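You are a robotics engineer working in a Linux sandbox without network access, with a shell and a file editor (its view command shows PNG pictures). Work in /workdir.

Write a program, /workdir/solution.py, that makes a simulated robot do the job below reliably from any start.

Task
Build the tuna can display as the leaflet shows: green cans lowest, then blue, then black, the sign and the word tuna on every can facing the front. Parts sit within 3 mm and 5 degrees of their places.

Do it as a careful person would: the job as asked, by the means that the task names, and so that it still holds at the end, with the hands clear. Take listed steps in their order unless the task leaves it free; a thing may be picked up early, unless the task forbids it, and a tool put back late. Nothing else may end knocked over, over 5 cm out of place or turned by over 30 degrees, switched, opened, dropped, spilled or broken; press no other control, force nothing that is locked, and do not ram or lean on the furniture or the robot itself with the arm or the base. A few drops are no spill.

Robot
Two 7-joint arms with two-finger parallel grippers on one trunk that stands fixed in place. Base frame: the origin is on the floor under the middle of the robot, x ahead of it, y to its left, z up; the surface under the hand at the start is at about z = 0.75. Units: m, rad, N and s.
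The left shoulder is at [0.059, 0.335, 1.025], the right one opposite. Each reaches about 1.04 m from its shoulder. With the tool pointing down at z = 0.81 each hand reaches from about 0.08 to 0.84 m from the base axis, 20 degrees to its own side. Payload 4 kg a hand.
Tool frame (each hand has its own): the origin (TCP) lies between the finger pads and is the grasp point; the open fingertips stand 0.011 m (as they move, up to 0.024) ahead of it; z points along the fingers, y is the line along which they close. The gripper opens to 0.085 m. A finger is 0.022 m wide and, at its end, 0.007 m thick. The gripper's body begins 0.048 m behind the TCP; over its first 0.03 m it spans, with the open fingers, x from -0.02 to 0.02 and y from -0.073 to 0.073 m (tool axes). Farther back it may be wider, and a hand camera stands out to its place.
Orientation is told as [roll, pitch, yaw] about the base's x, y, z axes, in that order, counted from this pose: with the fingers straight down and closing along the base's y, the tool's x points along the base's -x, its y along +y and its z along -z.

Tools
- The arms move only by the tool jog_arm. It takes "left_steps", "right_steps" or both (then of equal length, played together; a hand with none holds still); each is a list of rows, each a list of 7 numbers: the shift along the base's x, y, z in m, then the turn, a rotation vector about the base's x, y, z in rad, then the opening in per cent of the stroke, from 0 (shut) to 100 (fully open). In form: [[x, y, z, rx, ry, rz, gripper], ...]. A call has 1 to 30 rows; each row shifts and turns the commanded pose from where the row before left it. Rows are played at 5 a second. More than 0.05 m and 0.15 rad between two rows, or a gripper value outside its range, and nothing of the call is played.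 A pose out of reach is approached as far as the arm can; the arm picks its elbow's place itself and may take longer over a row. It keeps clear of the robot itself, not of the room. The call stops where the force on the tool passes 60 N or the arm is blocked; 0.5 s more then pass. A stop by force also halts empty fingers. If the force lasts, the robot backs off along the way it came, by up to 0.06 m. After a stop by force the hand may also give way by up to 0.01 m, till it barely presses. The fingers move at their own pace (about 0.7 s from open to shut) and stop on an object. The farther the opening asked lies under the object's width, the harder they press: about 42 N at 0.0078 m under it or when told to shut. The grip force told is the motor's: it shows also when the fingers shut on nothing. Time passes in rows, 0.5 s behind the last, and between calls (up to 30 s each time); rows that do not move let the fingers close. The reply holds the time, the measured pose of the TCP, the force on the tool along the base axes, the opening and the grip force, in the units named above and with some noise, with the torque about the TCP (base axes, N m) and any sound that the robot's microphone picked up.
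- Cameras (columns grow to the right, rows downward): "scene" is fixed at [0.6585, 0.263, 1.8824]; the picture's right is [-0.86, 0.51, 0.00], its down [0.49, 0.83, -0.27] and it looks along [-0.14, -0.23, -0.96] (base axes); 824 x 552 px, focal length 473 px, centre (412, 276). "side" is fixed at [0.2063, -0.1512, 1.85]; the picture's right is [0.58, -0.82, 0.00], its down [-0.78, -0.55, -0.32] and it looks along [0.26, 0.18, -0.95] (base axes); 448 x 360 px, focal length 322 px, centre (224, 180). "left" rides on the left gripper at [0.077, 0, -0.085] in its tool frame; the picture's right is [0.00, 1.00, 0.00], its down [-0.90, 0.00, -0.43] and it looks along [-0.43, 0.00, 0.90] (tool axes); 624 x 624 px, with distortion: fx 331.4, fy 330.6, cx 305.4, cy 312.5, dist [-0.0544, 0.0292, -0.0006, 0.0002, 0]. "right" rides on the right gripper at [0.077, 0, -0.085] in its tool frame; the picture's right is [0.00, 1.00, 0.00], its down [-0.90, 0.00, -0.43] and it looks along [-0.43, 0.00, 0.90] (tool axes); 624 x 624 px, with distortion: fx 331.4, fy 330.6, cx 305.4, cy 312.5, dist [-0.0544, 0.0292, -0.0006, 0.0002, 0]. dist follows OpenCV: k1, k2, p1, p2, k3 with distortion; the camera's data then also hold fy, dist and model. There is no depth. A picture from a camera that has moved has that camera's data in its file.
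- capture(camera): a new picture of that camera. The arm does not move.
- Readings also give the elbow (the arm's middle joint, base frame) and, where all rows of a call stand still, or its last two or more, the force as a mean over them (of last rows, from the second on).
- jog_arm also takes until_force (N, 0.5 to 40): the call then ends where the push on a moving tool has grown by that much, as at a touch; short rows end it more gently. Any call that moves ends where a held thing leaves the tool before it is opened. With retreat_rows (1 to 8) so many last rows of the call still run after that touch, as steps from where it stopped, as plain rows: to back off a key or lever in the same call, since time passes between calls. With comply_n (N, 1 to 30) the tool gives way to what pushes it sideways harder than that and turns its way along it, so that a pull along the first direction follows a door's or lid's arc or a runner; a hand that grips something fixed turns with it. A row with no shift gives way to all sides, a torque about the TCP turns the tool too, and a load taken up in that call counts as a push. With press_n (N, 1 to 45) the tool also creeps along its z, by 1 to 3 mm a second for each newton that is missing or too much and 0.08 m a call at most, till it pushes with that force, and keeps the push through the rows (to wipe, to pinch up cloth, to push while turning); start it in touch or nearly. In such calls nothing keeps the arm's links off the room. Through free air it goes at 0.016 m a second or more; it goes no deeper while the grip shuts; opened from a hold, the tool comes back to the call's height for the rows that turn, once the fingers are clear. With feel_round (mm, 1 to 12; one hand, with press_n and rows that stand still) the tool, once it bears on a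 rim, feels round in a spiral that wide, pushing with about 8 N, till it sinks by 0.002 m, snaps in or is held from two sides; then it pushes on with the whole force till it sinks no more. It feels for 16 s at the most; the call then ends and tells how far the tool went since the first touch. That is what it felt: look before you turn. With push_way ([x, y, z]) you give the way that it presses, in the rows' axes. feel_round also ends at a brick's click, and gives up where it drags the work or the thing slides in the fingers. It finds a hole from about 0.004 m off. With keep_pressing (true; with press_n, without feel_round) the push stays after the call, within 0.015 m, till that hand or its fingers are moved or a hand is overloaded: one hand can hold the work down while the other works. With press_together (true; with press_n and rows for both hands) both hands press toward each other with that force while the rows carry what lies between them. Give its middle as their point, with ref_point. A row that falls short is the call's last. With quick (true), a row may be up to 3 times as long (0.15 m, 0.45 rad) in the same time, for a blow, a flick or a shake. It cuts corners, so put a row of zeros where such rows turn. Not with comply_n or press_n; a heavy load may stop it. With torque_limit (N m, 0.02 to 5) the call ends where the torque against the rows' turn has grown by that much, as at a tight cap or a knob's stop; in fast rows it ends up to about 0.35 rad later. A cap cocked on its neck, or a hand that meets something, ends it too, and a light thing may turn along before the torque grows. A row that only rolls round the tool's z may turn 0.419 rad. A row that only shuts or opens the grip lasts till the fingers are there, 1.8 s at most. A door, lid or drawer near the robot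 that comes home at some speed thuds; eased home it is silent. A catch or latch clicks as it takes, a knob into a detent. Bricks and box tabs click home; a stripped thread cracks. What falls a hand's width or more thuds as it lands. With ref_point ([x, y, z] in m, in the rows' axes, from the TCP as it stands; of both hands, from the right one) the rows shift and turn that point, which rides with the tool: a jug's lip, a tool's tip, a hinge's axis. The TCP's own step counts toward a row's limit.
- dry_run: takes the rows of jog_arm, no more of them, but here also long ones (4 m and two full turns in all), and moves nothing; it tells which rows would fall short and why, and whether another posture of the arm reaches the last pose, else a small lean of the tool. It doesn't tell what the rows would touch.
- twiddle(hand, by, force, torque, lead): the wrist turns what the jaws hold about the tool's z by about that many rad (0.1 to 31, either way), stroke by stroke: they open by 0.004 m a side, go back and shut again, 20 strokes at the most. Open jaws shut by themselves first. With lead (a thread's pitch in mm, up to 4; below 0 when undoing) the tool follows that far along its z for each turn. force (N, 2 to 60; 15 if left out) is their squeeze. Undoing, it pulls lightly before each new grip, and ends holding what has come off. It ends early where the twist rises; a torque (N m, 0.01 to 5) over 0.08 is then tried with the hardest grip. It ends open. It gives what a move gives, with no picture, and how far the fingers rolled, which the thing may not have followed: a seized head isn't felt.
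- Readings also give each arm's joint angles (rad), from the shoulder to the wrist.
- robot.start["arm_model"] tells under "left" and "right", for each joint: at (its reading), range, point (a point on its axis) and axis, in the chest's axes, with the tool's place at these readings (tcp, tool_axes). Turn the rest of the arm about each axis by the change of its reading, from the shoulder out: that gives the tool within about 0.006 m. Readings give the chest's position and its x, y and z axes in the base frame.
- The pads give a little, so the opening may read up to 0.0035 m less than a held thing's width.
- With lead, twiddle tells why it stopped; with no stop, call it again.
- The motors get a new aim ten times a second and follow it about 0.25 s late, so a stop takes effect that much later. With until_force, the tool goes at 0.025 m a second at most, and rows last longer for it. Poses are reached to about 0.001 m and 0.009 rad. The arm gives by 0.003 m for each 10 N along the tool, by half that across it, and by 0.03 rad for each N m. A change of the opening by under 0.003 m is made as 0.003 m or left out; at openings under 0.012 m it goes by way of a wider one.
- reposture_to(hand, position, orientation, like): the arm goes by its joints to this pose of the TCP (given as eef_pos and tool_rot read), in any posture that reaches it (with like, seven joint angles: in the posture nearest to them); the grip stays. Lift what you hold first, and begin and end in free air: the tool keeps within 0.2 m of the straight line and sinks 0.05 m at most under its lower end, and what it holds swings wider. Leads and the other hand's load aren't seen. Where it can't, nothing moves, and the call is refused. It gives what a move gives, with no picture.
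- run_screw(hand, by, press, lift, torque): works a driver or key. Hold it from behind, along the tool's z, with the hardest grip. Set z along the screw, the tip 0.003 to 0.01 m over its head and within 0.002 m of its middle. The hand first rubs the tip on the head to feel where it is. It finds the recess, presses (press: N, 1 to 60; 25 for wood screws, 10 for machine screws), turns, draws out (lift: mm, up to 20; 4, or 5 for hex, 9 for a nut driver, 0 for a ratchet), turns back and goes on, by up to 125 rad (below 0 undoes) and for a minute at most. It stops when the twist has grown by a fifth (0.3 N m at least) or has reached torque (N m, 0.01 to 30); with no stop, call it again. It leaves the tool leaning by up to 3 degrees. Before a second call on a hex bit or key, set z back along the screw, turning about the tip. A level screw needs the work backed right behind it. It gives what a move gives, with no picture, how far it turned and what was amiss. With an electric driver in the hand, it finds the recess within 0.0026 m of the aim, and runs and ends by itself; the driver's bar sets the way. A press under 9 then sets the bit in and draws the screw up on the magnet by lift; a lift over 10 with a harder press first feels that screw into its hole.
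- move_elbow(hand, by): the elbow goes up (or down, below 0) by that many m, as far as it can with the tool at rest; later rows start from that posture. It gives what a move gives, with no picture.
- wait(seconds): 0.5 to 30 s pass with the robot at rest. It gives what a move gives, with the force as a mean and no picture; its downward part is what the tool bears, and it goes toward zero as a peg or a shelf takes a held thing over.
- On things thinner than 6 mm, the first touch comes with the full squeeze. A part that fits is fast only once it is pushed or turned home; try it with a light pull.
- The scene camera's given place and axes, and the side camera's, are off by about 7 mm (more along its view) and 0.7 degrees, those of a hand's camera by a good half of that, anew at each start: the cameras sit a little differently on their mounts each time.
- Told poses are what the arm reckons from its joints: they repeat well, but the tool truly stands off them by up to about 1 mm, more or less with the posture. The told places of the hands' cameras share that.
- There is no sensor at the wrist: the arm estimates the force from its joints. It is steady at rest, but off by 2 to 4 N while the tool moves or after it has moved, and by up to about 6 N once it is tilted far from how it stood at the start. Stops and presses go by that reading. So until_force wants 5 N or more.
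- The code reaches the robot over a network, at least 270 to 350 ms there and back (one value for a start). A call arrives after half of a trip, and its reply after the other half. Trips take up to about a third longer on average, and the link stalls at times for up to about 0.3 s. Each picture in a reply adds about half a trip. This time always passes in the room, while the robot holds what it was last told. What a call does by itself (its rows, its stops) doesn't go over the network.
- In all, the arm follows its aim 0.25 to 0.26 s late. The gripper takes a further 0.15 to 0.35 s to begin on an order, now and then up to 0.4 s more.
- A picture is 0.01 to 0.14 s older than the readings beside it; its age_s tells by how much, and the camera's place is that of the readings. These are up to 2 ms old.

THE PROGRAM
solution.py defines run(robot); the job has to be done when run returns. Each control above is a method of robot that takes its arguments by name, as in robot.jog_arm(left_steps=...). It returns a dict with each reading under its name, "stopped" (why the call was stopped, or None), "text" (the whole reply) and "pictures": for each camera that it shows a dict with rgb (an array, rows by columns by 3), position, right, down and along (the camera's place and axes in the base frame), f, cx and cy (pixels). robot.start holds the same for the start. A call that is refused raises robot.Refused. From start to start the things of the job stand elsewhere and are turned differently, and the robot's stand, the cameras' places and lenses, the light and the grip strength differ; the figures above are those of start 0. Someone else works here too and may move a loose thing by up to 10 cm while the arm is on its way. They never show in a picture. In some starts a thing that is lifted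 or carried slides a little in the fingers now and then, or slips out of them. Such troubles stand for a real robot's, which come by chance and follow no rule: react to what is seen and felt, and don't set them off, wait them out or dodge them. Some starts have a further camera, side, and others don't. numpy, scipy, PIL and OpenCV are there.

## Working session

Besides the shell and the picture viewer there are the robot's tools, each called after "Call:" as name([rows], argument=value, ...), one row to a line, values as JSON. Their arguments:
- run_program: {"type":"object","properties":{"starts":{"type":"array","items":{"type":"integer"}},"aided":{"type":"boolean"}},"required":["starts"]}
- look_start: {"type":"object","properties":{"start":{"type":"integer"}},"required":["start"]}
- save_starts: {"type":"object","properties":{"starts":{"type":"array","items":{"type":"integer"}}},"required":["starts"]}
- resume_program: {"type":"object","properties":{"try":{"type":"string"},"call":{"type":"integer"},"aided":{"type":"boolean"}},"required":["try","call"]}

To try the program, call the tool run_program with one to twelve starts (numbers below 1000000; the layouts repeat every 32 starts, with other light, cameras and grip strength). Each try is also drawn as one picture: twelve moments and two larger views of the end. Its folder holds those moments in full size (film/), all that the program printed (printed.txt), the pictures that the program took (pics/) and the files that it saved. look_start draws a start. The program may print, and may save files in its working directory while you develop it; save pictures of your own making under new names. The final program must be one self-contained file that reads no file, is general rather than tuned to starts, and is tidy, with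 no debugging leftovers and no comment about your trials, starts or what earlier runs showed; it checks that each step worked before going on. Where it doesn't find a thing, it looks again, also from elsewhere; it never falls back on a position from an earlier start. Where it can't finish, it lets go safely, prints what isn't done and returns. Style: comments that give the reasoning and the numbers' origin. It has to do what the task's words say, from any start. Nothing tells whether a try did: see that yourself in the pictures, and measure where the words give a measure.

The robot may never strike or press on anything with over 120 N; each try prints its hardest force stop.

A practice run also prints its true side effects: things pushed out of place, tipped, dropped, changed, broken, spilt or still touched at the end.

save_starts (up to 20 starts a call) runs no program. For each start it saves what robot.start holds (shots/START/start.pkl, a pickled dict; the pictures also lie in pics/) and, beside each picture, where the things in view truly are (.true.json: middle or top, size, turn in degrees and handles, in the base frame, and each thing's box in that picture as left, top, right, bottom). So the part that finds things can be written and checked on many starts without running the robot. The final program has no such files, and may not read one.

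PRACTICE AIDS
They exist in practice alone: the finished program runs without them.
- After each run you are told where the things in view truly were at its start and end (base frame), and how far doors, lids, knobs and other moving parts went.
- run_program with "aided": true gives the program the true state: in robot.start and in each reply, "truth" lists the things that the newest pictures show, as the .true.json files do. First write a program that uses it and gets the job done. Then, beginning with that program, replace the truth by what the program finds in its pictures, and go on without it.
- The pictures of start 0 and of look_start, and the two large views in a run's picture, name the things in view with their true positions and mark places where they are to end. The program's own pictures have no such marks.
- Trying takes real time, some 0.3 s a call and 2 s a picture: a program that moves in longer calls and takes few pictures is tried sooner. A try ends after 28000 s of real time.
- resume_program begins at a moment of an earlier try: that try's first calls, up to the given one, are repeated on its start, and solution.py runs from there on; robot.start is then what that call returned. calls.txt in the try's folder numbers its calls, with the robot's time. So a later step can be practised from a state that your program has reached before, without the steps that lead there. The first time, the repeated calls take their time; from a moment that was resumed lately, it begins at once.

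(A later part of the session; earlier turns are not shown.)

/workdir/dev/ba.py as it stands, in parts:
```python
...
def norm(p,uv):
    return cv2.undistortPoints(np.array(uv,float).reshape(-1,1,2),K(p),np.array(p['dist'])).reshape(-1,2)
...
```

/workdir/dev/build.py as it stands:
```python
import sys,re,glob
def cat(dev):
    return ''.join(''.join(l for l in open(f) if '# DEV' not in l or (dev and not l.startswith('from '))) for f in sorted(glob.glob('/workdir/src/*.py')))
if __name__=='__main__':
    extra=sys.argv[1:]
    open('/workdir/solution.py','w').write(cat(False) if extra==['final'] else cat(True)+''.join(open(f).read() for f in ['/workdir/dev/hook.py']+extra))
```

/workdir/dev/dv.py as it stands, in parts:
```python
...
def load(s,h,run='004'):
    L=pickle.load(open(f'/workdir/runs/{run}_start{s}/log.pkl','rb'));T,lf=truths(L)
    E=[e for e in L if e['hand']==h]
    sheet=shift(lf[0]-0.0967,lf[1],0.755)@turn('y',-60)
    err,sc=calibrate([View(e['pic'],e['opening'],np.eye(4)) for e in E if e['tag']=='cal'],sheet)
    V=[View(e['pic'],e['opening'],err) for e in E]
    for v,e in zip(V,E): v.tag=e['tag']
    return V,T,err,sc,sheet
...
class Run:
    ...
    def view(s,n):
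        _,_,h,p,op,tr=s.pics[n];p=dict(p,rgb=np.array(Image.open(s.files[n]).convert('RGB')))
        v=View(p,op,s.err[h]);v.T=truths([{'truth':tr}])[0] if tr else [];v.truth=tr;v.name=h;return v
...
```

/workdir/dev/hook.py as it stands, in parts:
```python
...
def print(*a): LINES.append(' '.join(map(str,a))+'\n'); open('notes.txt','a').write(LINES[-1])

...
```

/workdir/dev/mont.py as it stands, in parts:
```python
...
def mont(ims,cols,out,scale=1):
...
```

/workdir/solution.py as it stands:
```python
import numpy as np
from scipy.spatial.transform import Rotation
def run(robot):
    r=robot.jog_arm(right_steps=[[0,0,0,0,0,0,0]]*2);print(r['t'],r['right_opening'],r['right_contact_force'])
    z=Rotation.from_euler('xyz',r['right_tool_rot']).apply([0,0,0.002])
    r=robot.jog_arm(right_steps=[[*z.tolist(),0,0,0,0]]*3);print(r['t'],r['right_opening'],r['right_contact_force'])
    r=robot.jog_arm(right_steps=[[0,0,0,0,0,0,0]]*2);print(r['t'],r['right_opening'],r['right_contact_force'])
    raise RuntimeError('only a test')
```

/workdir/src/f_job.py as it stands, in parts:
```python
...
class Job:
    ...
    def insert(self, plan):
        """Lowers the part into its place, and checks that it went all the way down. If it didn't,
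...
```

View /workdir/dev/m.png

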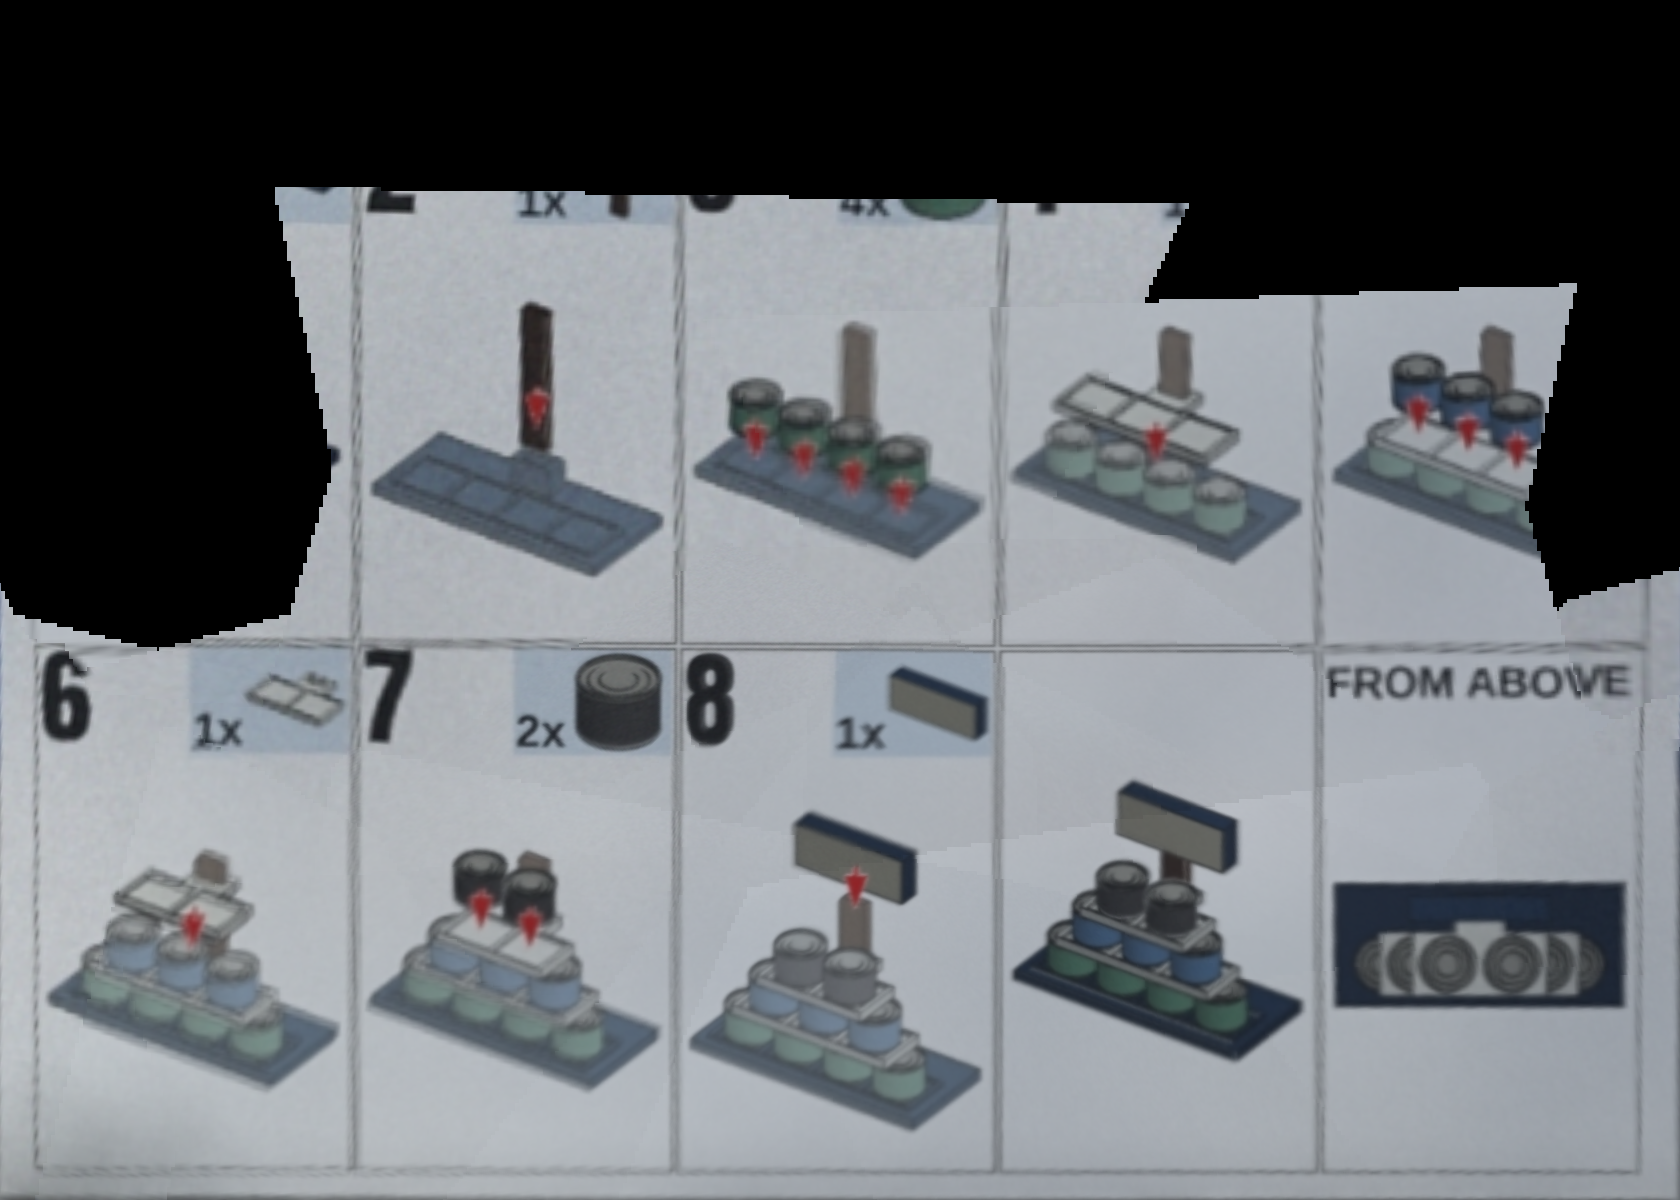

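```bash
cd /workdir/dev; cat > /tmp/a.py <<'E'
import sys; sys.path.insert(0,'/workdir/dev')
from dv import *
R=Run('019_start44');v=R.view(400)
im=(255*(v.rgb/255)**.7).astype(np.uint8)[::-1,::-1][395:510,90:540];a=cv2.resize(im,None,fx=2.4,fy=2.4,interpolation=cv2.INTER_CUBIC)
R=Run('019_start46');n=list(R.pics)[-2];v=R.view(n)
b=np.ascontiguousarray((255*(v.rgb/255)**.7).astype(np.uint8)[::-1,::-1])
mont([a,b],2,'m.png',1)
E
OMP_NUM_THREADS=1 python3 /tmp/a.py; cat ../src/c_find.py | cut -c1-200
```

```text
from b_vision import *  # DEV
# ---------------------------------------------------------------------------- finding things

class Search:
    """Slides outlines over a patch of the table. For each height, all pictures are laid onto
    the level plane there: only edges that truly are at that height come to lie on each other."""

    def __init__(self, views, x_range, y_range, step, others=()):
        self.views, self.step, self.others = views, step, others
        self.grid = plane_grid(np.eye(4), x_range, y_range, step)
        self.fields = {}

    def field(self, level):
        """The edges at a height, as complex numbers whose angle is twice their direction."""
        if level not in self.fields:
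            total, count = 0, 0.3
            for view in self.views:
                rgb, seen = view.flatten(self.grid + [0, 0, level * self.step], self.others)
                rgb = cv2.GaussianBlur(rgb, None, 0.8)
                dx, dy = np.gradient(rgb, axis=(0, 1))
                faint = FAINT_EDGE * (cv2.blur(rgb.mean(axis=2), (7, 7)) + 20)
                edge = ((dy - 1j * dx) ** 2).mean(axis=2) / ((dx ** 2 + dy ** 2).mean(axis=2) + faint ** 2)
                total, count = total + seen * edge, count + seen
            self.fields[level] = (total / count).astype(np.complex64)
        return self.fields[level]

    def best(self, guesses, count):
        """The best places for a thing, which is given over the origin in each way it may lie. Any
        long line fits the edges of one direction, so the worse of two directions counts more."""
        rows, columns = self.grid.shape[:2]
        top, winner = np.zeros((rows, columns), np.float32), np.zeros((rows, columns), int)
        for number, guess in enumerate(guesses):
            scores = np.zeros((2, rows, columns), np.float32)
            eyes = apply(inv(guess.pose), [[-1, side, TABLE_Z + 2] for side in (-0.5, 0.5)])
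            points, ways = map(np.concatenate, zip(*map(guess.shape.edges, eyes)))
            points, ways = apply(guess.pose, points), ways @ guess.pose[:3, :3].T
            level = np.flatnonzero(abs(ways[:, 2]) < 0.5)
            along = abs(ways[level] @ ways[level[0]]) > 0.7
            for score, family in zip(scores, (level[along], level[~along])):
                some = family[::1 + len(family) // 45]
                for (i, j, k), (x, y, _) in zip(np.rint(points[some] / self.step).astype(int), ways[some]):
                    moved = self.field(k)[max(i, 0):max(rows + i, 0), max(j, 0):max(columns + j, 0)]
                    score[max(-i, 0):max(rows - i, 0), max(-j, 0):max(columns - j, 0)] += (
                        moved * np.complex64((x - 1j * y) ** 2 / len(some))).real
            score = 0.75 * scores.min(axis=0) + 0.25 * scores.max(axis=0)
            winner[score > top] = number
            top = np.maximum(top, score)
        peaks = np.argwhere((top == ndimage.maximum_filter(top, 9)) & (top > 0.1))
        peaks = sorted(map(tuple, peaks), key=lambda peak: -top[peak])[:count]
        guesses = [guesses[winner[peak]] for peak in peaks]
        self.last = [top[p] for p in peaks]  # DEV
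        return [guess.at(shift(*self.grid[peak]) @ guess.pose) for guess, peak in zip(guesses, peaks)]


def fit_bench(x, y, views, others=()):
    found, _ = fit(Thing("bench", BENCH, shift(x, y, TABLE_Z)), views, others, slide=0.015, twist=0)
    return found.at(shift(*found.pose[:2, 3], TABLE_Z))


def find_bench(views):
    """The bench, or None. Its long edges match anywhere along y, so its two ends are weighed alone."""
    search = Search(views, (0.2, 1.2), (-0.9, 0.9), 6 * MM)
    xs, ys = search.grid[:, 0, 0], search.grid[0, :, 1]
    for guess in search.best([Thing("bench", BENCH, shift(z=TABLE_Z))], 1):
        on_top = abs(xs - guess.middle[0]) < 0.19
        across = search.field(round(TABLE_Z / search.step))[on_top].real.mean(axis=0)
        ends = sum(np.interp(ys + end[0, 1], ys, across, 0, 0) for end in (BENCH.low, BENCH.high))
        if ends.max() > 0.5:  # other lines on the bench give up to 0.4
            return fit_bench(guess.pose[0, 3], ys[ends.argmax()], views)
    return None


# The print is the same on all cans: from and to in degrees from the middle of the front (the
# fish and the word tuna, between two dashed lines), bottom and top in mm, and how dense it is.
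WHITE_PRINT = [(-152, -99, 7, 30, 0.9),                              # table of nutrients
               (93, 137, 9, 28, 1.0), (98, 130, 14, 25, -0.6)]       # bar code
INK_PRINT = [(-81, -72, 5, 33, 0.5), (71, 80, 5, 33, 0.5),           # dashed lines
             (-58, -56, 15, 27, 0.4), (-41, -39, 15, 27, 0.4),       # fish
             (-27, -21, 21, 33, 1.0),                                # t
             (-13, -7, 21, 31, 1.0), (-2, 4, 21, 31, 1.0),           # u
             (11, 17, 21, 31, 1.0), (23, 29, 21, 31, 1.0),           # n
             (35, 46, 21, 31, 0.5), (46, 52, 21, 31, 1.0),           # a
             (-30, 58, 14, 18, 0.3)]                                 # flavour


@functools.lru_cache(maxsize=None)
def label_print(kind):
    """The label's brightness, by mm and degree. The ink is light on black and else dark."""
    sheet = np.zeros((CAN_HEIGHT, 360))
    for patches, sign in ((WHITE_PRINT, 1), (INK_PRINT, 0.8 if kind == "black can" else -0.6)):
        for left, right, bottom, top, density in patches:
            sheet[bottom:top, 180 + left:180 + right] += sign * density
    return sheet


def label_edges(sheet):
    """The steps along the label: unlike its brightness, they don't change with gloss and shade."""
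    return ndimage.gaussian_filter(sheet, (1, 2), order=(0, 1), mode=("nearest", "wrap"))[5:32]


def read_label(can, views, others=()):
    """Unrolls the can's wall. Gives the can with its true turn, and how well the print
    matches, as a correlation."""
    wall = LABEL.wall(np.radians(np.arange(0.5, 360)), np.arange(0.5, CAN_HEIGHT)[:, None] * MM)
    points, normals = apply(can.pose, wall), unit(wall * [1, 1, 0]) @ can.pose[:3, :3].T
    edges, weight = 0, 1e-9
    for view in views:
        facing = (unit(view.eye - points) * normals).sum(axis=2)
        seen = view.sees(points[:, ::4], others).repeat(4, axis=1)
        seen = ndimage.minimum_filter(seen, (3, 9), mode=("nearest", "wrap"))
        sharpness = (seen * np.maximum(facing - 0.2, 0) / distance(view.pose, can.pose))[5:32] ** 2
        red = view.colours(points)[..., 0]  # green and blue differ most from white in red
        edges, weight = edges + label_edges(np.log(red + 20)) * sharpness, weight + sharpness
    if weight.max() < 0.1:
        return can, 0.0
    edges, model, weight = edges / weight, label_edges(label_print(can.kind)), np.sqrt(weight)

    def slide(a, b):
        return fft.irfft((fft.rfft(a) * fft.rfft(b).conj()).sum(axis=0))

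    match = slide(weight * edges, model) / np.sqrt(slide(weight, model ** 2 + 1e-4)
                                                   * (weight * edges ** 2).sum())
    read_label.second = np.roll(match,-match.argmax())[7:-7].max()  # DEV
    return can.at(can.pose @ turn("z", match.argmax())), match.max()


def tint(thing, views, others, points, normals):
    """How much greener, bluer and brighter than the table round it these points of a thing
    are, as logarithms. Views from the side count less: gloss washes the colours out there."""
    points, normals = apply(thing.pose, points), normals @ thing.pose[:3, :3].T
    radius = thing.shape.ball[1] + (0.025 if thing.middle[2] < TABLE_Z + 0.03 else 0.09)
    ring = Cylinder(radius / MM, 0, 0).wall(np.arange(0, 6.3, 0.1), TABLE_Z)
    ring[:, :2] += thing.middle[:2]
    total, weight = np.zeros(3), 1e-9
    for view in views:
        facing = (unit(view.eye - points) * normals).sum(axis=1) * view.sees(points, others)
        seen, bare = facing > max(0.2, 0.6 * facing.max()), view.sees(ring, [thing, *others])
        if seen.sum() > 10 and bare.sum() > 5:
            table = np.log(view.colours(ring[bare]) + 10)
            table = np.median(table[table[:, 0] >= np.median(table[:, 0])], axis=0)  # not the wall
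            red, green, blue = (np.log(view.colours(points[seen]) + 10) - table).mean(axis=0)
            share = (facing[seen] ** 6).sum() / distance(view.pose, thing.pose) ** 2
            total += share * np.array([green - (red + blue) / 2, blue - red, green])
            weight += share
    return total / weight


def recognise_sign(sign, views, others):
    """The sign is cream in front and else blue. Its title is darker than the line below, and
    its socket darker than its top."""

    def patch(x, y, z, normal):
        points = np.array(list(itertools.product(*(np.arange(a, b + 1) * MM for a, b in (x, y, z)))))
        return tint(sign, views, others, points, np.array(normal))

    def darker(a, b):
        return b[2] - a[2] if a.any() and b.any() else 0.0

    blue = [patch((x, x), (-55, 55), (8, 42), [x / 12, 0, 0])[1] for x in (-12, 12)]
    rims = [patch((-8, 8), (25, 55), (z, z), [0, 0, z / 25 - 1]) for z in (0, 50)]
    holes = [patch((-3, 3), (-10, 10), (z, z), [0, 0, z / 25 - 1]) for z in (0, 50)]
    if not any(blue) or max(*blue, rims[0][1], rims[1][1]) < 0.25 or any(0 != rim[1] < 0.12 for rim in rims):
        return None
    x = 12 if (blue[0] > 0.25 if blue[0] else blue[1] < 0.25) else -12
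    lines = [patch((x, x), (-52, 52), z, [x / 12, 0, 0]) for z in ((15, 22), (28, 35))]
    upright = darker(lines[1], lines[0]) + darker(holes[0], rims[0]) - darker(holes[1], rims[1])
    recognise_sign.info = np.array([darker(lines[1], lines[0]), darker(holes[0], rims[0]), darker(holes[1], rims[1])])  # DEV
    sign = sign.flipped("z") if x > 0 else sign
    return sign if upright + 0.15 * sign.pose[2, 2] > 0 else sign.flipped("x")


def recognise(thing, views, others):
    """Checks a fitted shape by its colours. Gives the part as it truly lies, or None. The limits
    lie midway between the tints of the parts and that of the bare table, which is 0."""
    if thing.kind == "sign":
        return recognise_sign(thing, views, others)
    if thing.kind in CANS:
        wall = LABEL.wall(np.arange(0, 6.3, 0.1), np.arange(5, 32, 3)[:, None] * MM).reshape(-1, 3)
        green, blue, _ = tint(thing, views, others, wall, unit(wall * [1, 1, 0]))
        can = part("green can" if green > 0.05 else "blue can" if blue > 0.16 else "black can", thing.pose)
        (can, match), (flipped, other) = (read_label(way, views, others) for way in (can, can.flipped("x")))
        return None if max(match, other) < 0.4 else flipped if other > match + 0.1 * can.pose[2, 2] else can
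    skin = thing.shape.skin
    _, blue, light = tint(thing, views, others, 0.8 * skin + 0.2 * skin.mean(axis=0), thing.pose[2, :3])
    fitting = {"post": blue < -0.15, "base": blue > 0.25}.get(thing.kind, light > -0.1)
    return thing if fitting else None


def attitudes(kind):
    """How a part is laid out, and how else its outline may stand once it has been dropped."""
    up, flat, on_side = np.eye(4), turn("y", 90), turn("x", -90)
    return {"post": [flat, on_side], "sign": [up, flat, on_side]}.get(kind, [up, flat] if kind in CANS else [up])


def resting(kind, attitude):
    """A part on the table, with its middle over the origin."""
    thing = part(kind, attitude)
    return thing.at(shift(*-thing.middle[:2], TABLE_Z - thing.skin[:, 2].min()) @ attitude)


def levelled(thing):
    """The attitude in which a tilted part would come to rest on the table."""
    up = thing.pose[2, :3]
    rolls = thing.kind in CANS and abs(up[2]) < 0.7
    up = thing.pose[:3, :3] @ unit(up * ([1, 1, 0] if rolls else abs(up) == abs(up).max()))
    return rotate(unit(np.cross(up, [0, 0, 1])) * np.arccos(min(up[2], 1))) @ thing.pose


def is_askew(thing):
    """Whether a part leans on something. The post and its sign lean by up to 4 degrees anyway."""
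    return angle(thing.pose, levelled(thing)) > 6


def overlap(thing, others):
    """The share of a thing's surface that lies over 4 mm deep in the others."""
    skin = thing.shape.skin
    points = apply(thing.pose, skin - 4 * MM * np.sign(skin - thing.shape.ball[0]))
    return sum((other.shape.distance(apply(inv(other.pose), points)) < 0).mean() for other in others)


PERCHES = (9, 16, 38, 52, 61, 97, 106, 142)  # mm: the tops of loose parts and of the display's tiers


def guesses_for(kind, disorder):
    """Lists of the ways in which a part may lie over the origin. Disorder 0: as it is laid out;
    1: also tipped over; 2: also on top of something, or leaning on it."""

    def turned(things, span):
        upright = all(thing.kind in CANS and tilt_of(thing.pose) < 1 for thing in things)
        return [thing.at(turn("z", yaw) @ thing.pose) for thing in things
                for yaw in range(0, 1 if upright else span, 10 if kind in CANS else 4 + 2 * (disorder > 1))]

    for attitude in attitudes(kind)[:None if disorder else 1]:
        thing, span = resting(kind, attitude), 360 if "shelf" in kind or kind == "base" else 180
        yield turned([thing], span)
        if disorder > 1 and thing.middle[2] < TABLE_Z + 0.04:
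            yield turned([thing.at(shift(z=z * MM) @ thing.pose) for z in PERCHES], span)
            yield turned([resting(kind, turn("z", -way) @ turn("y", tilt) @ turn("z", way) @ attitude)
                          for way in range(0, 360, 180 if kind in CANS else 45) for tilt in (7, 15, 23, 32, 41)], span)


def fit_found(guess, views, known, disorder):
    """Fits a guess. A fallen can may have its lid at either end. What may be leaning is rocked
    for as long as that makes it fit better."""

    def best(guesses, **limits):
        return max((fit(way, views, known, **limits) for way in guesses), key=lambda found: found[1])

    ways = [guess, guess.flipped("x")] if disorder and guess.kind in CANS else [guess]
    thing, quality = best(ways, slide=7 * MM, twist=4)
    while disorder > 1 and quality > 0.38:
        middle = shift(*thing.middle)
        rocked = best((thing.at(middle @ turn(axis, tilt) @ inv(middle) @ thing.pose)
                       for axis in "xy" for tilt in (-6, 6)), slide=4 * MM, twist=2, firm=(3 * MM, 4))
        if rocked[1] < quality + 0.02:
            break
        thing, quality = rocked
    return thing, credit(thing, quality, views, known)


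def credit(thing, quality, views, known):
    """How far a fit of this quality can be trusted. Long edges fit many a line, and the shelves
    half fit each other: a shelf's tab and the sign's ends tell more. A true post fits to 0.9."""
    if thing.kind == "post":
        return quality - 0.2
    if quality > 0.3 and "shelf" in thing.kind:
        return min(quality, fit(replace(thing, shape=Boxes(*TAB)), views, known, slide=3 * MM, twist=0)[1])
    if quality > 0.3 and thing.kind == "sign":
        return (quality + fit(replace(thing, shape=Ends(SIGN, spacing=2)), views, known, slide=MM, twist=0)[1]) / 2
    return quality


def find_parts(search, wanted, known, disorder=0, least=0.47):
    """Those of the wanted kinds that are in sight besides the known things. True parts show 0.5
    to 0.9 of their edges; the clearest fits claim their spots first."""
    fits, wanted = [], list(wanted)
    for kind, count in Counter(CANS[0] if kind in CANS else kind for kind in wanted).items():
        for guesses in guesses_for(kind, disorder):
            guesses = [guess for guess in search.best(guesses, count + len(known) + 7)
                       if overlap(guess, known) <= 0.15 * (disorder > 1)]
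            fits += [fit_found(guess, search.views, known, disorder) for guess in guesses[:count + 7 - 2 * disorder]]
    fits.sort(key=lambda pair: -pair[1])
    likely = [thing for thing, quality in fits if quality > least and overlap(thing, known) < 0.05]
    find_parts.fits = fits  # DEV
    found = []
    for thing in likely:
        if not overlap(thing, found):
            nearby = [other for other in likely if other.kind in CANS and not overlap(other, [thing])]
            thing = recognise(thing, search.views, known + nearby)
            if thing and thing.kind in wanted:
                wanted.remove(thing.kind)
                found.append(thing)
    return found
```

View /workdir/dev/m.png

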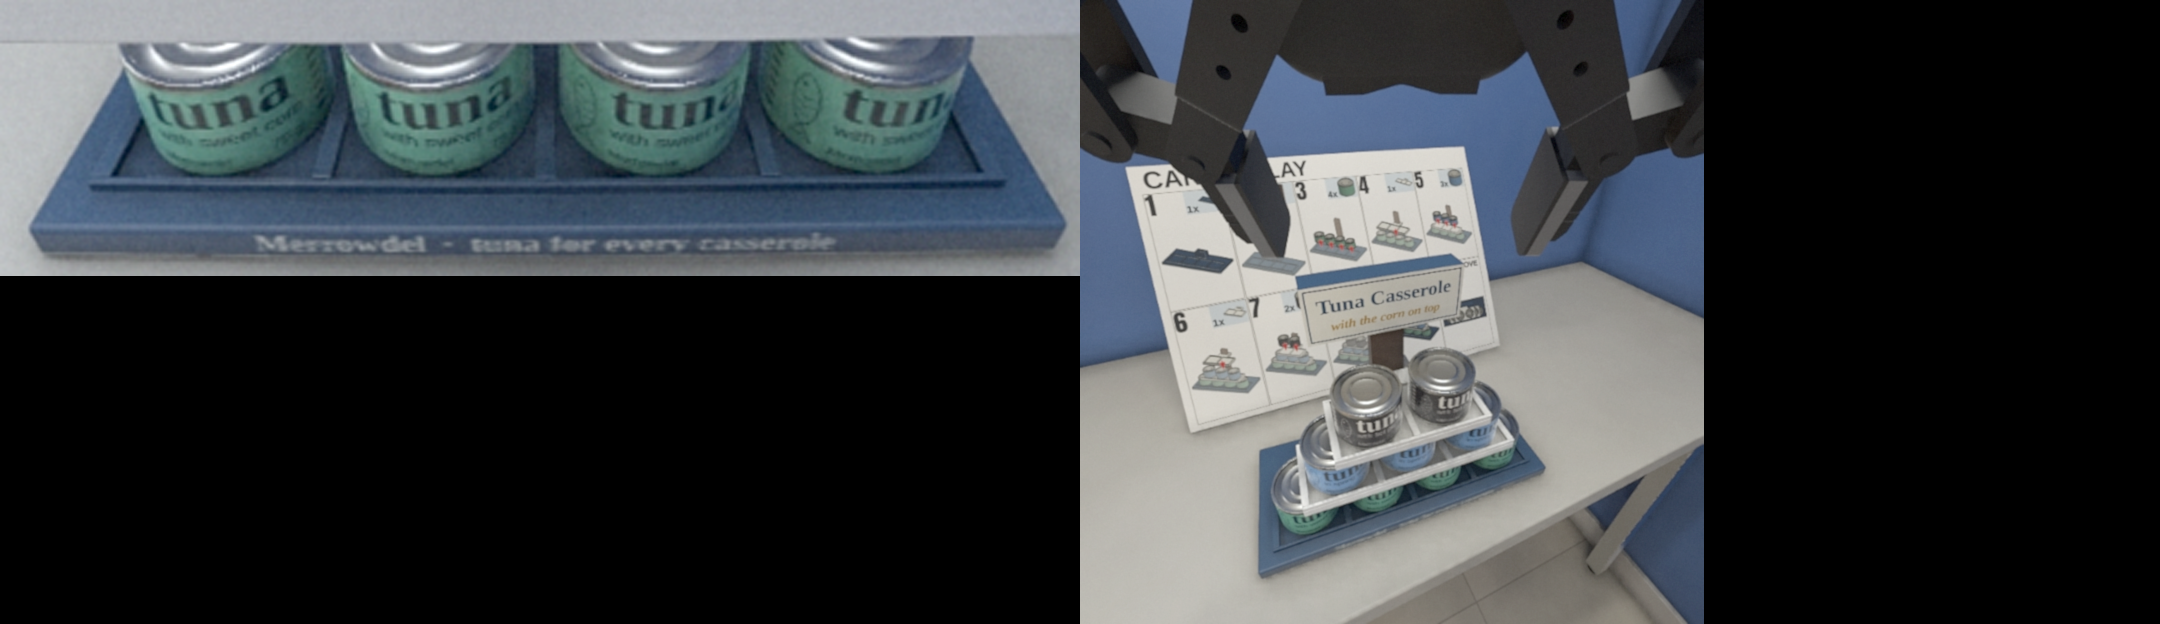

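```bash
cd /workdir; python3 - <<'E'
import json,glob
K=set();N=set()
for f in glob.glob('shots/0/**/*.true.json',recursive=True):
    J=json.load(open(f))
    if isinstance(J,dict): print({k:(v if not isinstance(v,list) else len(v)) for k,v in J.items()});J=J['things']
    for t in J: K|=set(t);N.add(t['name'])
print(K,N)
E
cat > dev/check.py <<'E'
"""End truth as last logged (aided runs), or from pasted text on stdin."""
import sys,re,numpy as np
def check(T):
    b=[t for t in T if t[0]=='display base'][0];a=np.radians(b[2]+90);R=np.array([[np.cos(a),np.sin(a)],[-np.sin(a),np.cos(a)]])
    G={'display post':[(34,0,846)],'display sign':[(34,0,933)],'long shelf':[(-1,0,807.5)],'short shelf':[(-1,0,852.5)],
       'small sweet corn can':[(-18,y,783) for y in(-90,-30,30,90)],'small spring water can':[(-18,y,828) for y in(-60,0,60)],'small hot pepper can':[(-18,y,873) for y in(-30,30)]}
    out=[]
    for n,places in G.items():
        for p in places:
            c=[(np.linalg.norm(np.r_[R@(np.array(t[1])-b[1])[:2]*1000,t[1][2]*1000]-p),abs((t[2]-b[2]+(90 if 'post' in n else 180))%(180 if 'post' in n else 360)-(90 if 'post' in n else 180))) for t in T if t[0]==n]
            out.append((*(min(c) if c else (999,999)),n))
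    w=max(out);y=max(out,key=lambda o:o[1])
    return f"{'OK ' if w[0]<=3 and y[1]<=5 else 'BAD'} worst {w[0]:.1f} mm ({w[2]}), {y[1]:.0f} deg ({y[2]})"
if __name__=='__main__':
    if len(sys.argv)>1:
        import glob,pickle
        for d in sorted(glob.glob(f'/workdir/runs/{sys.argv[1]}*')):
            L=[e for e in pickle.load(open(d+'/log.pkl','rb')) if e[0]=='pic'];T={(t['name'],tuple(t['centre']),t['yaw'],t['tilt']) for e in L[-3:] for t in e[5]}
            print(d[-11:],check(list(T)),'tilt',max(t[3] for t in T if t[0]!='leaflet'))
    else:
        for l in sys.stdin:
            T=[(n.strip(),eval(c),float(y)) for n,c,y in re.findall(r'([a-z ]+) middle (\[.*?\]), turned ([-\d.]+)',l)]
            if T: print(l[:3],check(T))
E
python3 dev/check.py 019; grep -n "^ROW_X" src/a_geo.py; python3 dev/build.py
```

```text
{'time_s': 0.0, 'things': 15}
{'time_s': 0.0, 'things': 15}
{'time_s': 0.0, 'things': 15}
{'time_s': 0.0, 'things': 15}
{'box', 'yaw', 'foot_top_z', 'name', 'tilt', 'size', 'centre'} {'display sign', 'leaflet', 'small spring water can', 'short shelf', 'small sweet corn can', 'long shelf', 'display base', 'display post', 'small hot pepper can'}
019_start35 BAD worst 430.9 mm (long shelf), 47 deg (small hot pepper can) tilt 0
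019_start37 OK  worst 2.5 mm (small hot pepper can), 1 deg (display post) tilt 0
019_start38 OK  worst 1.6 mm (small spring water can), 1 deg (long shelf) tilt 0
019_start40 OK  worst 1.7 mm (small spring water can), 1 deg (small sweet corn can) tilt 0
019_start41 OK  worst 2.9 mm (small spring water can), 1 deg (display sign) tilt 4
019_start43 OK  worst 1.9 mm (small sweet corn can), 1 deg (small sweet corn can) tilt 0
019_start44 OK  worst 1.7 mm (small spring water can), 2 deg (small sweet corn can) tilt 0
019_start45 OK  worst 2.4 mm (small spring water can), 2 deg (small spring water can) tilt 0
019_start46 OK  worst 1.4 mm (small spring water can), 1 deg (small sweet corn can) tilt 0
019_start47 BAD worst 3.1 mm (small hot pepper can), 2 deg (small sweet corn can) tilt 1
253:ROW_X = -52.3        # the pockets' middle, from the post
```

Call:
run_program(starts=[43,44,45,64,65,66,68,74], aided=true)

```text
start 43: the program ran to its end; ended at 1271 s after 656 calls; force stops 0; side effects: none; picture: runs/021_start43/film.png
truly, at the start (base frame, m): display base middle [0.549, 0.001, 0.772], turned -96.0 degrees; display post middle [0.71, -0.403, 0.756], turned -86.0 degrees; small sweet corn can middle [0.531, 0.212, 0.769], turned -73.0 degrees; small sweet corn can middle [0.52, 0.336, 0.769], turned -134.0 degrees; small sweet corn can middle [0.616, 0.22, 0.769], turned -128.0 degrees; small sweet corn can middle [0.713, 0.305, 0.769], turned -96.0 degrees; long shelf middle [0.696, 0.462, 0.755], turned -26.0 degrees; small spring water can middle [0.523, -0.2, 0.769], turned -119.0 degrees; small spring water can middle [0.521, -0.284, 0.769], turned -84.0 degrees; small spring water can middle [0.554, -0.393, 0.769], turned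 -55.0 degrees; short shelf middle [0.727, -0.292, 0.755], turned -87.0 degrees; small hot pepper can middle [0.616, -0.2, 0.769], turned -57.0 degrees; small hot pepper can middle [0.62, -0.305, 0.769], turned -73.0 degrees; display sign middle [0.821, -0.299, 0.775], turned -86.0 degrees; leaflet middle [0.766, 0.01, 0.883], turned -90.0 degrees
truly, at the end (base frame, m): display base middle [0.549, 0.001, 0.772], turned -96.0 degrees; display post middle [0.583, -0.003, 0.846], turned 84.0 degrees; small sweet corn can middle [0.528, -0.028, 0.783], turned -95.0 degrees; small sweet corn can middle [0.522, -0.087, 0.783], turned -97.0 degrees; small sweet corn can middle [0.535, 0.033, 0.783], turned -96.0 degrees; small sweet corn can middle [0.54, 0.092, 0.783], turned -94.0 degrees; long shelf middle [0.548, 0.0, 0.807], turned -96.0 degrees; small spring water can middle [0.531, 0.002, 0.828], turned -96.0 degrees; small spring water can middle [0.524, -0.058, 0.828], turned -97.0 degrees; small spring water can middle [0.536, 0.061, 0.828], turned -95.0 degrees; short shelf middle [0.549, 0.001, 0.852], turned -96.0 degrees; small hot pepper can middle [0.527, -0.028, 0.873], turned -95.0 degrees; small hot pepper can middle [0.534, 0.033, 0.873], turned -95.0 degrees; display sign middle [0.583, -0.003, 0.933], turned -96.0 degrees
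   RETRY blue can
   RETRY blue can
   RETRY blue can
   RETRY blue can
The display is built.
 calls 656 t 1270.9 cpu 168 MB 271

start 44: the program ran to its end; ended at 1447 s after 721 calls; force stops 0; side effects: none; picture: runs/021_start44/film.png
truly, at the start (base frame, m): display base middle [0.634, 0.019, 0.772], turned -91.0 degrees; display post middle [0.763, -0.473, 0.756], turned -75.0 degrees; small sweet corn can middle [0.624, 0.217, 0.769], turned -65.0 degrees; small sweet corn can middle [0.628, 0.342, 0.769], turned -128.0 degrees; small sweet corn can middle [0.716, 0.22, 0.769], turned -128.0 degrees; small sweet corn can middle [0.714, 0.31, 0.769], turned -94.0 degrees; long shelf middle [0.767, 0.468, 0.755], turned 179.0 degrees; small spring water can middle [0.614, -0.192, 0.769], turned -103.0 degrees; small spring water can middle [0.625, -0.288, 0.769], turned -86.0 degrees; small spring water can middle [0.647, -0.382, 0.769], turned -70.0 degrees; short shelf middle [0.834, -0.29, 0.755], turned -93.0 degrees; small hot pepper can middle [0.703, -0.205, 0.769], turned -47.0 degrees; small hot pepper can middle [0.701, -0.295, 0.769], turned -101.0 degrees; display sign middle [0.92, -0.316, 0.775], turned -87.0 degrees
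truly, at the end (base frame, m): display base middle [0.634, 0.019, 0.772], turned -91.0 degrees; display post middle [0.668, 0.018, 0.846], turned 89.0 degrees; small sweet corn can middle [0.616, -0.011, 0.783], turned -90.0 degrees; small sweet corn can middle [0.618, 0.11, 0.783], turned -90.0 degrees; small sweet corn can middle [0.616, 0.05, 0.783], turned -90.0 degrees; small sweet corn can middle [0.616, -0.071, 0.783], turned -88.0 degrees; long shelf middle [0.634, 0.018, 0.807], turned -91.0 degrees; small spring water can middle [0.616, 0.019, 0.828], turned -90.0 degrees; small spring water can middle [0.616, -0.042, 0.828], turned -90.0 degrees; small spring water can middle [0.617, 0.078, 0.828], turned -92.0 degrees; short shelf middle [0.635, 0.018, 0.852], turned -91.0 degrees; small hot pepper can middle [0.616, -0.012, 0.873], turned -91.0 degrees; small hot pepper can middle [0.617, 0.049, 0.873], turned -92.0 degrees; display sign middle [0.669, 0.019, 0.933], turned -91.0 degrees
   REFUSED reposture 0 [ 1.531  0.328  1.962  1.798  2.841 -1.477  0.127]
   RETRY blue can
   SLID blue can [ 0.  -1.7  1.3] 1.0
   RETRY blue can
The display is built.
 calls 720 t 1447.3 cpu 186 MB 267

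start 45: the program ran to its end; ended at 1395 s after 697 calls; force stops 0; side effects: none; picture: runs/021_start45/film.png
truly, at the start (base frame, m): display base middle [0.633, 0.005, 0.772], turned -95.0 degrees; display post middle [0.789, -0.43, 0.756], turned -111.0 degrees; small sweet corn can middle [0.576, 0.199, 0.769], turned 177.0 degrees; small sweet corn can middle [0.573, 0.278, 0.769], turned -99.0 degrees; small sweet corn can middle [0.665, 0.204, 0.769], turned -132.0 degrees; small sweet corn can middle [0.654, 0.315, 0.769], turned -94.0 degrees; long shelf middle [0.817, 0.409, 0.755], turned -75.0 degrees; small spring water can middle [0.578, -0.188, 0.769], turned -133.0 degrees; small spring water can middle [0.594, -0.285, 0.769], turned -94.0 degrees; small spring water can middle [0.576, -0.373, 0.769], turned -46.0 degrees; short shelf middle [0.791, -0.308, 0.755], turned -90.0 degrees; small hot pepper can middle [0.667, -0.193, 0.769], turned -58.0 degrees; small hot pepper can middle [0.678, -0.298, 0.769], turned 77.0 degrees; display sign middle [0.867, -0.302, 0.775], turned -92.0 degrees
truly, at the end (base frame, m): display base middle [0.633, 0.005, 0.772], turned -95.0 degrees; display post middle [0.667, 0.003, 0.846], turned 84.0 degrees; small sweet corn can middle [0.612, -0.023, 0.783], turned -95.0 degrees; small sweet corn can middle [0.606, -0.082, 0.783], turned -95.0 degrees; small sweet corn can middle [0.618, 0.037, 0.783], turned -95.0 degrees; small sweet corn can middle [0.624, 0.097, 0.783], turned -95.0 degrees; long shelf middle [0.633, 0.006, 0.807], turned -96.0 degrees; small spring water can middle [0.615, 0.009, 0.828], turned -96.0 degrees; small spring water can middle [0.609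, -0.052, 0.828], turned -96.0 degrees; small spring water can middle [0.622, 0.068, 0.828], turned -96.0 degrees; short shelf middle [0.632, 0.006, 0.852], turned -96.0 degrees; small hot pepper can middle [0.611, -0.023, 0.873], turned -96.0 degrees; small hot pepper can middle [0.618, 0.037, 0.873], turned -96.0 degrees; display sign middle [0.666, 0.003, 0.933], turned -96.0 degrees
The green can isn't as it was.
   SLID blue can [-0.  -2.2  1.1] 1.3
   RIGHTING [-1.5 -0.   0. ]
The display is built.
 calls 697 t 1395.2 cpu 184 MB 264

start 64: the program ran to its end; ended at 1418 s after 744 calls; force stops 0; side effects: none; picture: runs/021_start64/film.png
truly, at the start (base frame, m): display base middle [0.558, 0.017, 0.772], turned -96.0 degrees; display post middle [0.718, -0.434, 0.756], turned -101.0 degrees; small sweet corn can middle [0.508, 0.218, 0.769], turned -65.0 degrees; small sweet corn can middle [0.533, 0.335, 0.769], turned -112.0 degrees; small sweet corn can middle [0.61, 0.234, 0.769], turned -121.0 degrees; small sweet corn can middle [0.637, 0.335, 0.769], turned -93.0 degrees; long shelf middle [0.748, 0.364, 0.755], turned -89.0 degrees; small spring water can middle [0.524, -0.198, 0.769], turned 173.0 degrees; small spring water can middle [0.501, -0.27, 0.769], turned 3.0 degrees; small spring water can middle [0.519, -0.392, 0.769], turned -41.0 degrees; short shelf middle [0.729, -0.311, 0.755], turned -90.0 degrees; small hot pepper can middle [0.615, -0.208, 0.769], turned -54.0 degrees; small hot pepper can middle [0.607, -0.328, 0.769], turned -100.0 degrees; display sign middle [0.82, -0.295, 0.775], turned -85.0 degrees; leaflet middle [0.766, 0.01, 0.883], turned -90.0 degrees
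truly, at the end (base frame, m): display base middle [0.558, 0.017, 0.772], turned -96.0 degrees; display post middle [0.592, 0.014, 0.846], turned 84.0 degrees; small sweet corn can middle [0.536, -0.01, 0.783], turned -96.0 degrees; small sweet corn can middle [0.531, -0.071, 0.783], turned -96.0 degrees; small sweet corn can middle [0.543, 0.049, 0.783], turned -96.0 degrees; small sweet corn can middle [0.549, 0.11, 0.783], turned -94.0 degrees; long shelf middle [0.557, 0.017, 0.807], turned -96.0 degrees; small spring water can middle [0.539, 0.018, 0.828], turned -96.0 degrees; small spring water can middle [0.532, -0.042, 0.828], turned -97.0 degrees; small spring water can middle [0.545, 0.078, 0.828], turned -94.0 degrees; short shelf middle [0.558, 0.017, 0.852], turned -95.0 degrees; small hot pepper can middle [0.537, -0.011, 0.873], turned -95.0 degrees; small hot pepper can middle [0.543, 0.049, 0.873], turned -95.0 degrees; display sign middle [0.592, 0.014, 0.933], turned -96.0 degrees
row 1  [-0.1, -0.5, 1.3] 0.918
The left arm was stopped in row 1 (left hand): the held thing left the tool; the commanded pose is now the measured one.
The green can isn't as it was.
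   SLID blue can [-0.6  0.   0.2] 2.0
   RETRY blue can
   SLID black can [-0.2 -0.5 -7.6] 1.7
The display is built.
 calls 744 t 1418.2 cpu 200 MB 259

start 65: the program ran to its end; ended at 1343 s after 673 calls; force stops 0; side effects: none; picture: runs/021_start65/film.png
truly, at the start (base frame, m): display base middle [0.602, 0.057, 0.772], turned -90.0 degrees; display post middle [0.746, -0.4, 0.756], turned -86.0 degrees; small sweet corn can middle [0.581, 0.265, 0.769], turned -66.0 degrees; small sweet corn can middle [0.582, 0.399, 0.769], turned -155.0 degrees; small sweet corn can middle [0.666, 0.27, 0.769], turned -128.0 degrees; small sweet corn can middle [0.805, 0.363, 0.769], turned -50.0 degrees; long shelf middle [0.796, 0.515, 0.755], turned 5.0 degrees; small spring water can middle [0.581, -0.143, 0.769], turned 166.0 degrees; small spring water can middle [0.563, -0.246, 0.769], turned -82.0 degrees; small spring water can middle [0.584, -0.361, 0.769], turned 54.0 degrees; short shelf middle [0.776, -0.258, 0.755], turned -90.0 degrees; small hot pepper can middle [0.666, -0.15, 0.769], turned -57.0 degrees; small hot pepper can middle [0.656, -0.258, 0.769], turned 22.0 degrees; display sign middle [0.875, -0.291, 0.775], turned -82.0 degrees; leaflet middle [0.816, 0.06, 0.883], turned -90.0 degrees
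truly, at the end (base frame, m): display base middle [0.602, 0.057, 0.772], turned -90.0 degrees; display post middle [0.636, 0.057, 0.846], turned 90.0 degrees; small sweet corn can middle [0.583, 0.027, 0.783], turned -90.0 degrees; small sweet corn can middle [0.584, -0.032, 0.783], turned -91.0 degrees; small sweet corn can middle [0.585, 0.088, 0.783], turned -90.0 degrees; small sweet corn can middle [0.585, 0.147, 0.783], turned -88.0 degrees; long shelf middle [0.602, 0.057, 0.807], turned -90.0 degrees; small spring water can middle [0.584, 0.057, 0.828], turned -91.0 degrees; small spring water can middle [0.584, -0.003, 0.828], turned -90.0 degrees; small spring water can middle [0.585, 0.117, 0.828], turned -92.0 degrees; short shelf middle [0.602, 0.057, 0.852], turned -90.0 degrees; small hot pepper can middle [0.584, 0.027, 0.873], turned -90.0 degrees; small hot pepper can middle [0.584, 0.088, 0.873], turned -90.0 degrees; display sign middle [0.636, 0.057, 0.933], turned -90.0 degrees
   SLID green can [-0.9 -1.4 -1.2] 0.4
The long shelf isn't as it was.
The display is built.
 calls 673 t 1343.0 cpu 174 MB 257

start 66: the program ran to its end; ended at 1449 s after 708 calls; force stops 0; side effects: none; picture: runs/021_start66/film.png
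truly, at the start (base frame, m): display base middle [0.548, 0.067, 0.772], turned -83.0 degrees; display post middle [0.712, -0.38, 0.756], turned -88.0 degrees; small sweet corn can middle [0.506, 0.265, 0.769], turned -65.0 degrees; small sweet corn can middle [0.51, 0.388, 0.769], turned -115.0 degrees; small sweet corn can middle [0.609, 0.265, 0.769], turned -126.0 degrees; small sweet corn can middle [0.601, 0.412, 0.769], turned -65.0 degrees; long shelf middle [0.729, 0.447, 0.755], turned -98.0 degrees; small spring water can middle [0.526, -0.15, 0.769], turned 135.0 degrees; small spring water can middle [0.504, -0.234, 0.769], turned -82.0 degrees; small spring water can middle [0.538, -0.344, 0.769], turned -23.0 degrees; short shelf middle [0.722, -0.239, 0.755], turned -96.0 degrees; small hot pepper can middle [0.616, -0.155, 0.769], turned -54.0 degrees; small hot pepper can middle [0.596, -0.255, 0.769], turned -99.0 degrees; display sign middle [0.823, -0.266, 0.775], turned -85.0 degrees; leaflet middle [0.766, 0.06, 0.883], turned -90.0 degrees
truly, at the end (base frame, m): display base middle [0.548, 0.067, 0.772], turned -83.0 degrees; display post middle [0.581, 0.071, 0.846], turned 97.0 degrees; small sweet corn can middle [0.533, 0.035, 0.783], turned -83.0 degrees; small sweet corn can middle [0.541, -0.024, 0.783], turned -83.0 degrees; small sweet corn can middle [0.526, 0.095, 0.783], turned -83.0 degrees; small sweet corn can middle [0.52, 0.155, 0.783], turned -82.0 degrees; long shelf middle [0.547, 0.067, 0.807], turned -83.0 degrees; small spring water can middle [0.53, 0.065, 0.828], turned -84.0 degrees; small spring water can middle [0.537, 0.005, 0.828], turned -82.0 degrees; small spring water can middle [0.523, 0.125, 0.828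], turned -81.0 degrees; short shelf middle [0.546, 0.068, 0.852], turned -83.0 degrees; small hot pepper can middle [0.532, 0.036, 0.873], turned -83.0 degrees; small hot pepper can middle [0.525, 0.095, 0.873], turned -83.0 degrees; display sign middle [0.58, 0.072, 0.933], turned -83.0 degrees
left the tool; the commanded pose is now the measured one stopped in row 11 [0.2, 0.3, 0.3] 1.25
   EXTRA 537 {'heard': 'thud'}
The right arm was stopped in row 11 (right hand): the held thing left the tool; the commanded pose is now the measured one.
   RIGHTING [3.3 0.4 0. ]
The display is built.
 calls 708 t 1449.2 cpu 195 MB 276

start 68: the program ran to its end; ended at 1435 s after 707 calls; force stops 0; side effects: none; picture: runs/021_start68/film.png
truly, at the start (base frame, m): display base middle [0.6, -0.051, 0.772], turned -88.0 degrees; display post middle [0.663, -0.506, 0.756], turned -98.0 degrees; small sweet corn can middle [0.578, 0.167, 0.769], turned -62.0 degrees; small sweet corn can middle [0.567, 0.284, 0.769], turned -117.0 degrees; small sweet corn can middle [0.666, 0.17, 0.769], turned -128.0 degrees; small sweet corn can middle [0.663, 0.27, 0.769], turned -65.0 degrees; long shelf middle [0.796, 0.326, 0.755], turned 74.0 degrees; small spring water can middle [0.57, -0.25, 0.769], turned -125.0 degrees; small spring water can middle [0.586, -0.335, 0.769], turned -76.0 degrees; small spring water can middle [0.611, -0.42, 0.769], turned -24.0 degrees; short shelf middle [0.797, -0.366, 0.755], turned -97.0 degrees; small hot pepper can middle [0.666, -0.25, 0.769], turned -57.0 degrees; small hot pepper can middle [0.671, -0.34, 0.769], turned -98.0 degrees; display sign middle [0.885, -0.352, 0.775], turned 92.0 degrees; leaflet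 middle [0.816, -0.04, 0.883], turned -90.0 degrees
truly, at the end (base frame, m): display base middle [0.6, -0.051, 0.772], turned -88.0 degrees; display post middle [0.634, -0.05, 0.846], turned 92.0 degrees; small sweet corn can middle [0.583, -0.081, 0.783], turned -89.0 degrees; small sweet corn can middle [0.579, 0.039, 0.783], turned -87.0 degrees; small sweet corn can middle [0.581, -0.021, 0.783], turned -88.0 degrees; small sweet corn can middle [0.585, -0.141, 0.783], turned -88.0 degrees; long shelf middle [0.599, -0.05, 0.807], turned -88.0 degrees; small spring water can middle [0.581, -0.051, 0.828], turned -88.0 degrees; small spring water can middle [0.583, -0.11, 0.828], turned -88.0 degrees; small spring water can middle [0.58, 0.01, 0.828], turned -87.0 degrees; short shelf middle [0.601, -0.051, 0.852], turned -88.0 degrees; small hot pepper can middle [0.584, -0.082, 0.873], turned -88.0 degrees; small hot pepper can middle [0.582, -0.021, 0.873], turned -88.0 degrees; display sign middle [0.635, -0.049, 0.933], turned -88.0 degrees
   SLID long shelf [ 0.4 -2.1 -0.1] 0.4
   RETRY blue can
The fingers didn't get the sign.
The display is built.
 calls 707 t 1435.0 cpu 187 MB 260

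start 74: the program ran to its end; ended at 1509 s after 755 calls; force stops 0; side effects: none; picture: runs/021_start74/film.png
truly, at the start (base frame, m): display base middle [0.579, -0.1, 0.772], turned -89.0 degrees; display post middle [0.658, -0.554, 0.756], turned -71.0 degrees; small sweet corn can middle [0.499, 0.127, 0.769], turned 91.0 degrees; small sweet corn can middle [0.507, 0.205, 0.769], turned -101.0 degrees; small sweet corn can middle [0.585, 0.102, 0.769], turned -118.0 degrees; small sweet corn can middle [0.621, 0.233, 0.769], turned -55.0 degrees; long shelf middle [0.775, 0.269, 0.755], turned 101.0 degrees; small spring water can middle [0.529, -0.299, 0.769], turned -113.0 degrees; small spring water can middle [0.506, -0.387, 0.769], turned -67.0 degrees; small spring water can middle [0.527, -0.495, 0.769], turned -79.0 degrees; short shelf middle [0.736, -0.396, 0.755], turned -90.0 degrees; small hot pepper can middle [0.616, -0.3, 0.769], turned -57.0 degrees; small hot pepper can middle [0.602, -0.388, 0.769], turned -92.0 degrees; display sign middle [0.825, -0.407, 0.775], turned -87.0 degrees; leaflet middle [0.766, -0.09, 0.883], turned -90.0 degrees
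truly, at the end (base frame, m): display base middle [0.579, -0.1, 0.772], turned -89.0 degrees; display post middle [0.612, -0.099, 0.846], turned 90.0 degrees; small sweet corn can middle [0.56, -0.071, 0.783], turned -89.0 degrees; small sweet corn can middle [0.563, -0.191, 0.783], turned -88.0 degrees; small sweet corn can middle [0.56, -0.131, 0.783], turned -90.0 degrees; small sweet corn can middle [0.559, -0.011, 0.783], turned -88.0 degrees; long shelf middle [0.578, -0.099, 0.807], turned -90.0 degrees; small spring water can middle [0.559, -0.098, 0.828], turned -91.0 degrees; small spring water can middle [0.56, -0.159, 0.828], turned -90.0 degrees; small spring water can middle [0.561, -0.038, 0.828], turned -89.0 degrees; short shelf middle [0.578, -0.1, 0.852], turned -90.0 degrees; small hot pepper can middle [0.56, -0.13, 0.873], turned -90.0 degrees; small hot pepper can middle [0.56, -0.07, 0.873], turned -89.0 degrees; display sign middle [0.613, -0.1, 0.933], turned -89.0 degrees; corn wheel middle [0.357, 0.578, 0.767], turned 104.0 degrees; corn wheel middle [0.284, 0.578, 0.767], turned 101.0 degrees
g left the tool; the commanded pose is now the measured one stopped in row 7  [-0.4, 0.0, -1.5] 0.932
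The right arm was stopped in row 7 (right hand): the held thing left the tool; the commanded pose is now the measured one.
   RETRY black can
   SLID sign [-0.   0.3 -4.1] 1.2
The display is built.
 calls 755 t 1508.6 cpu 206 MB 257
```

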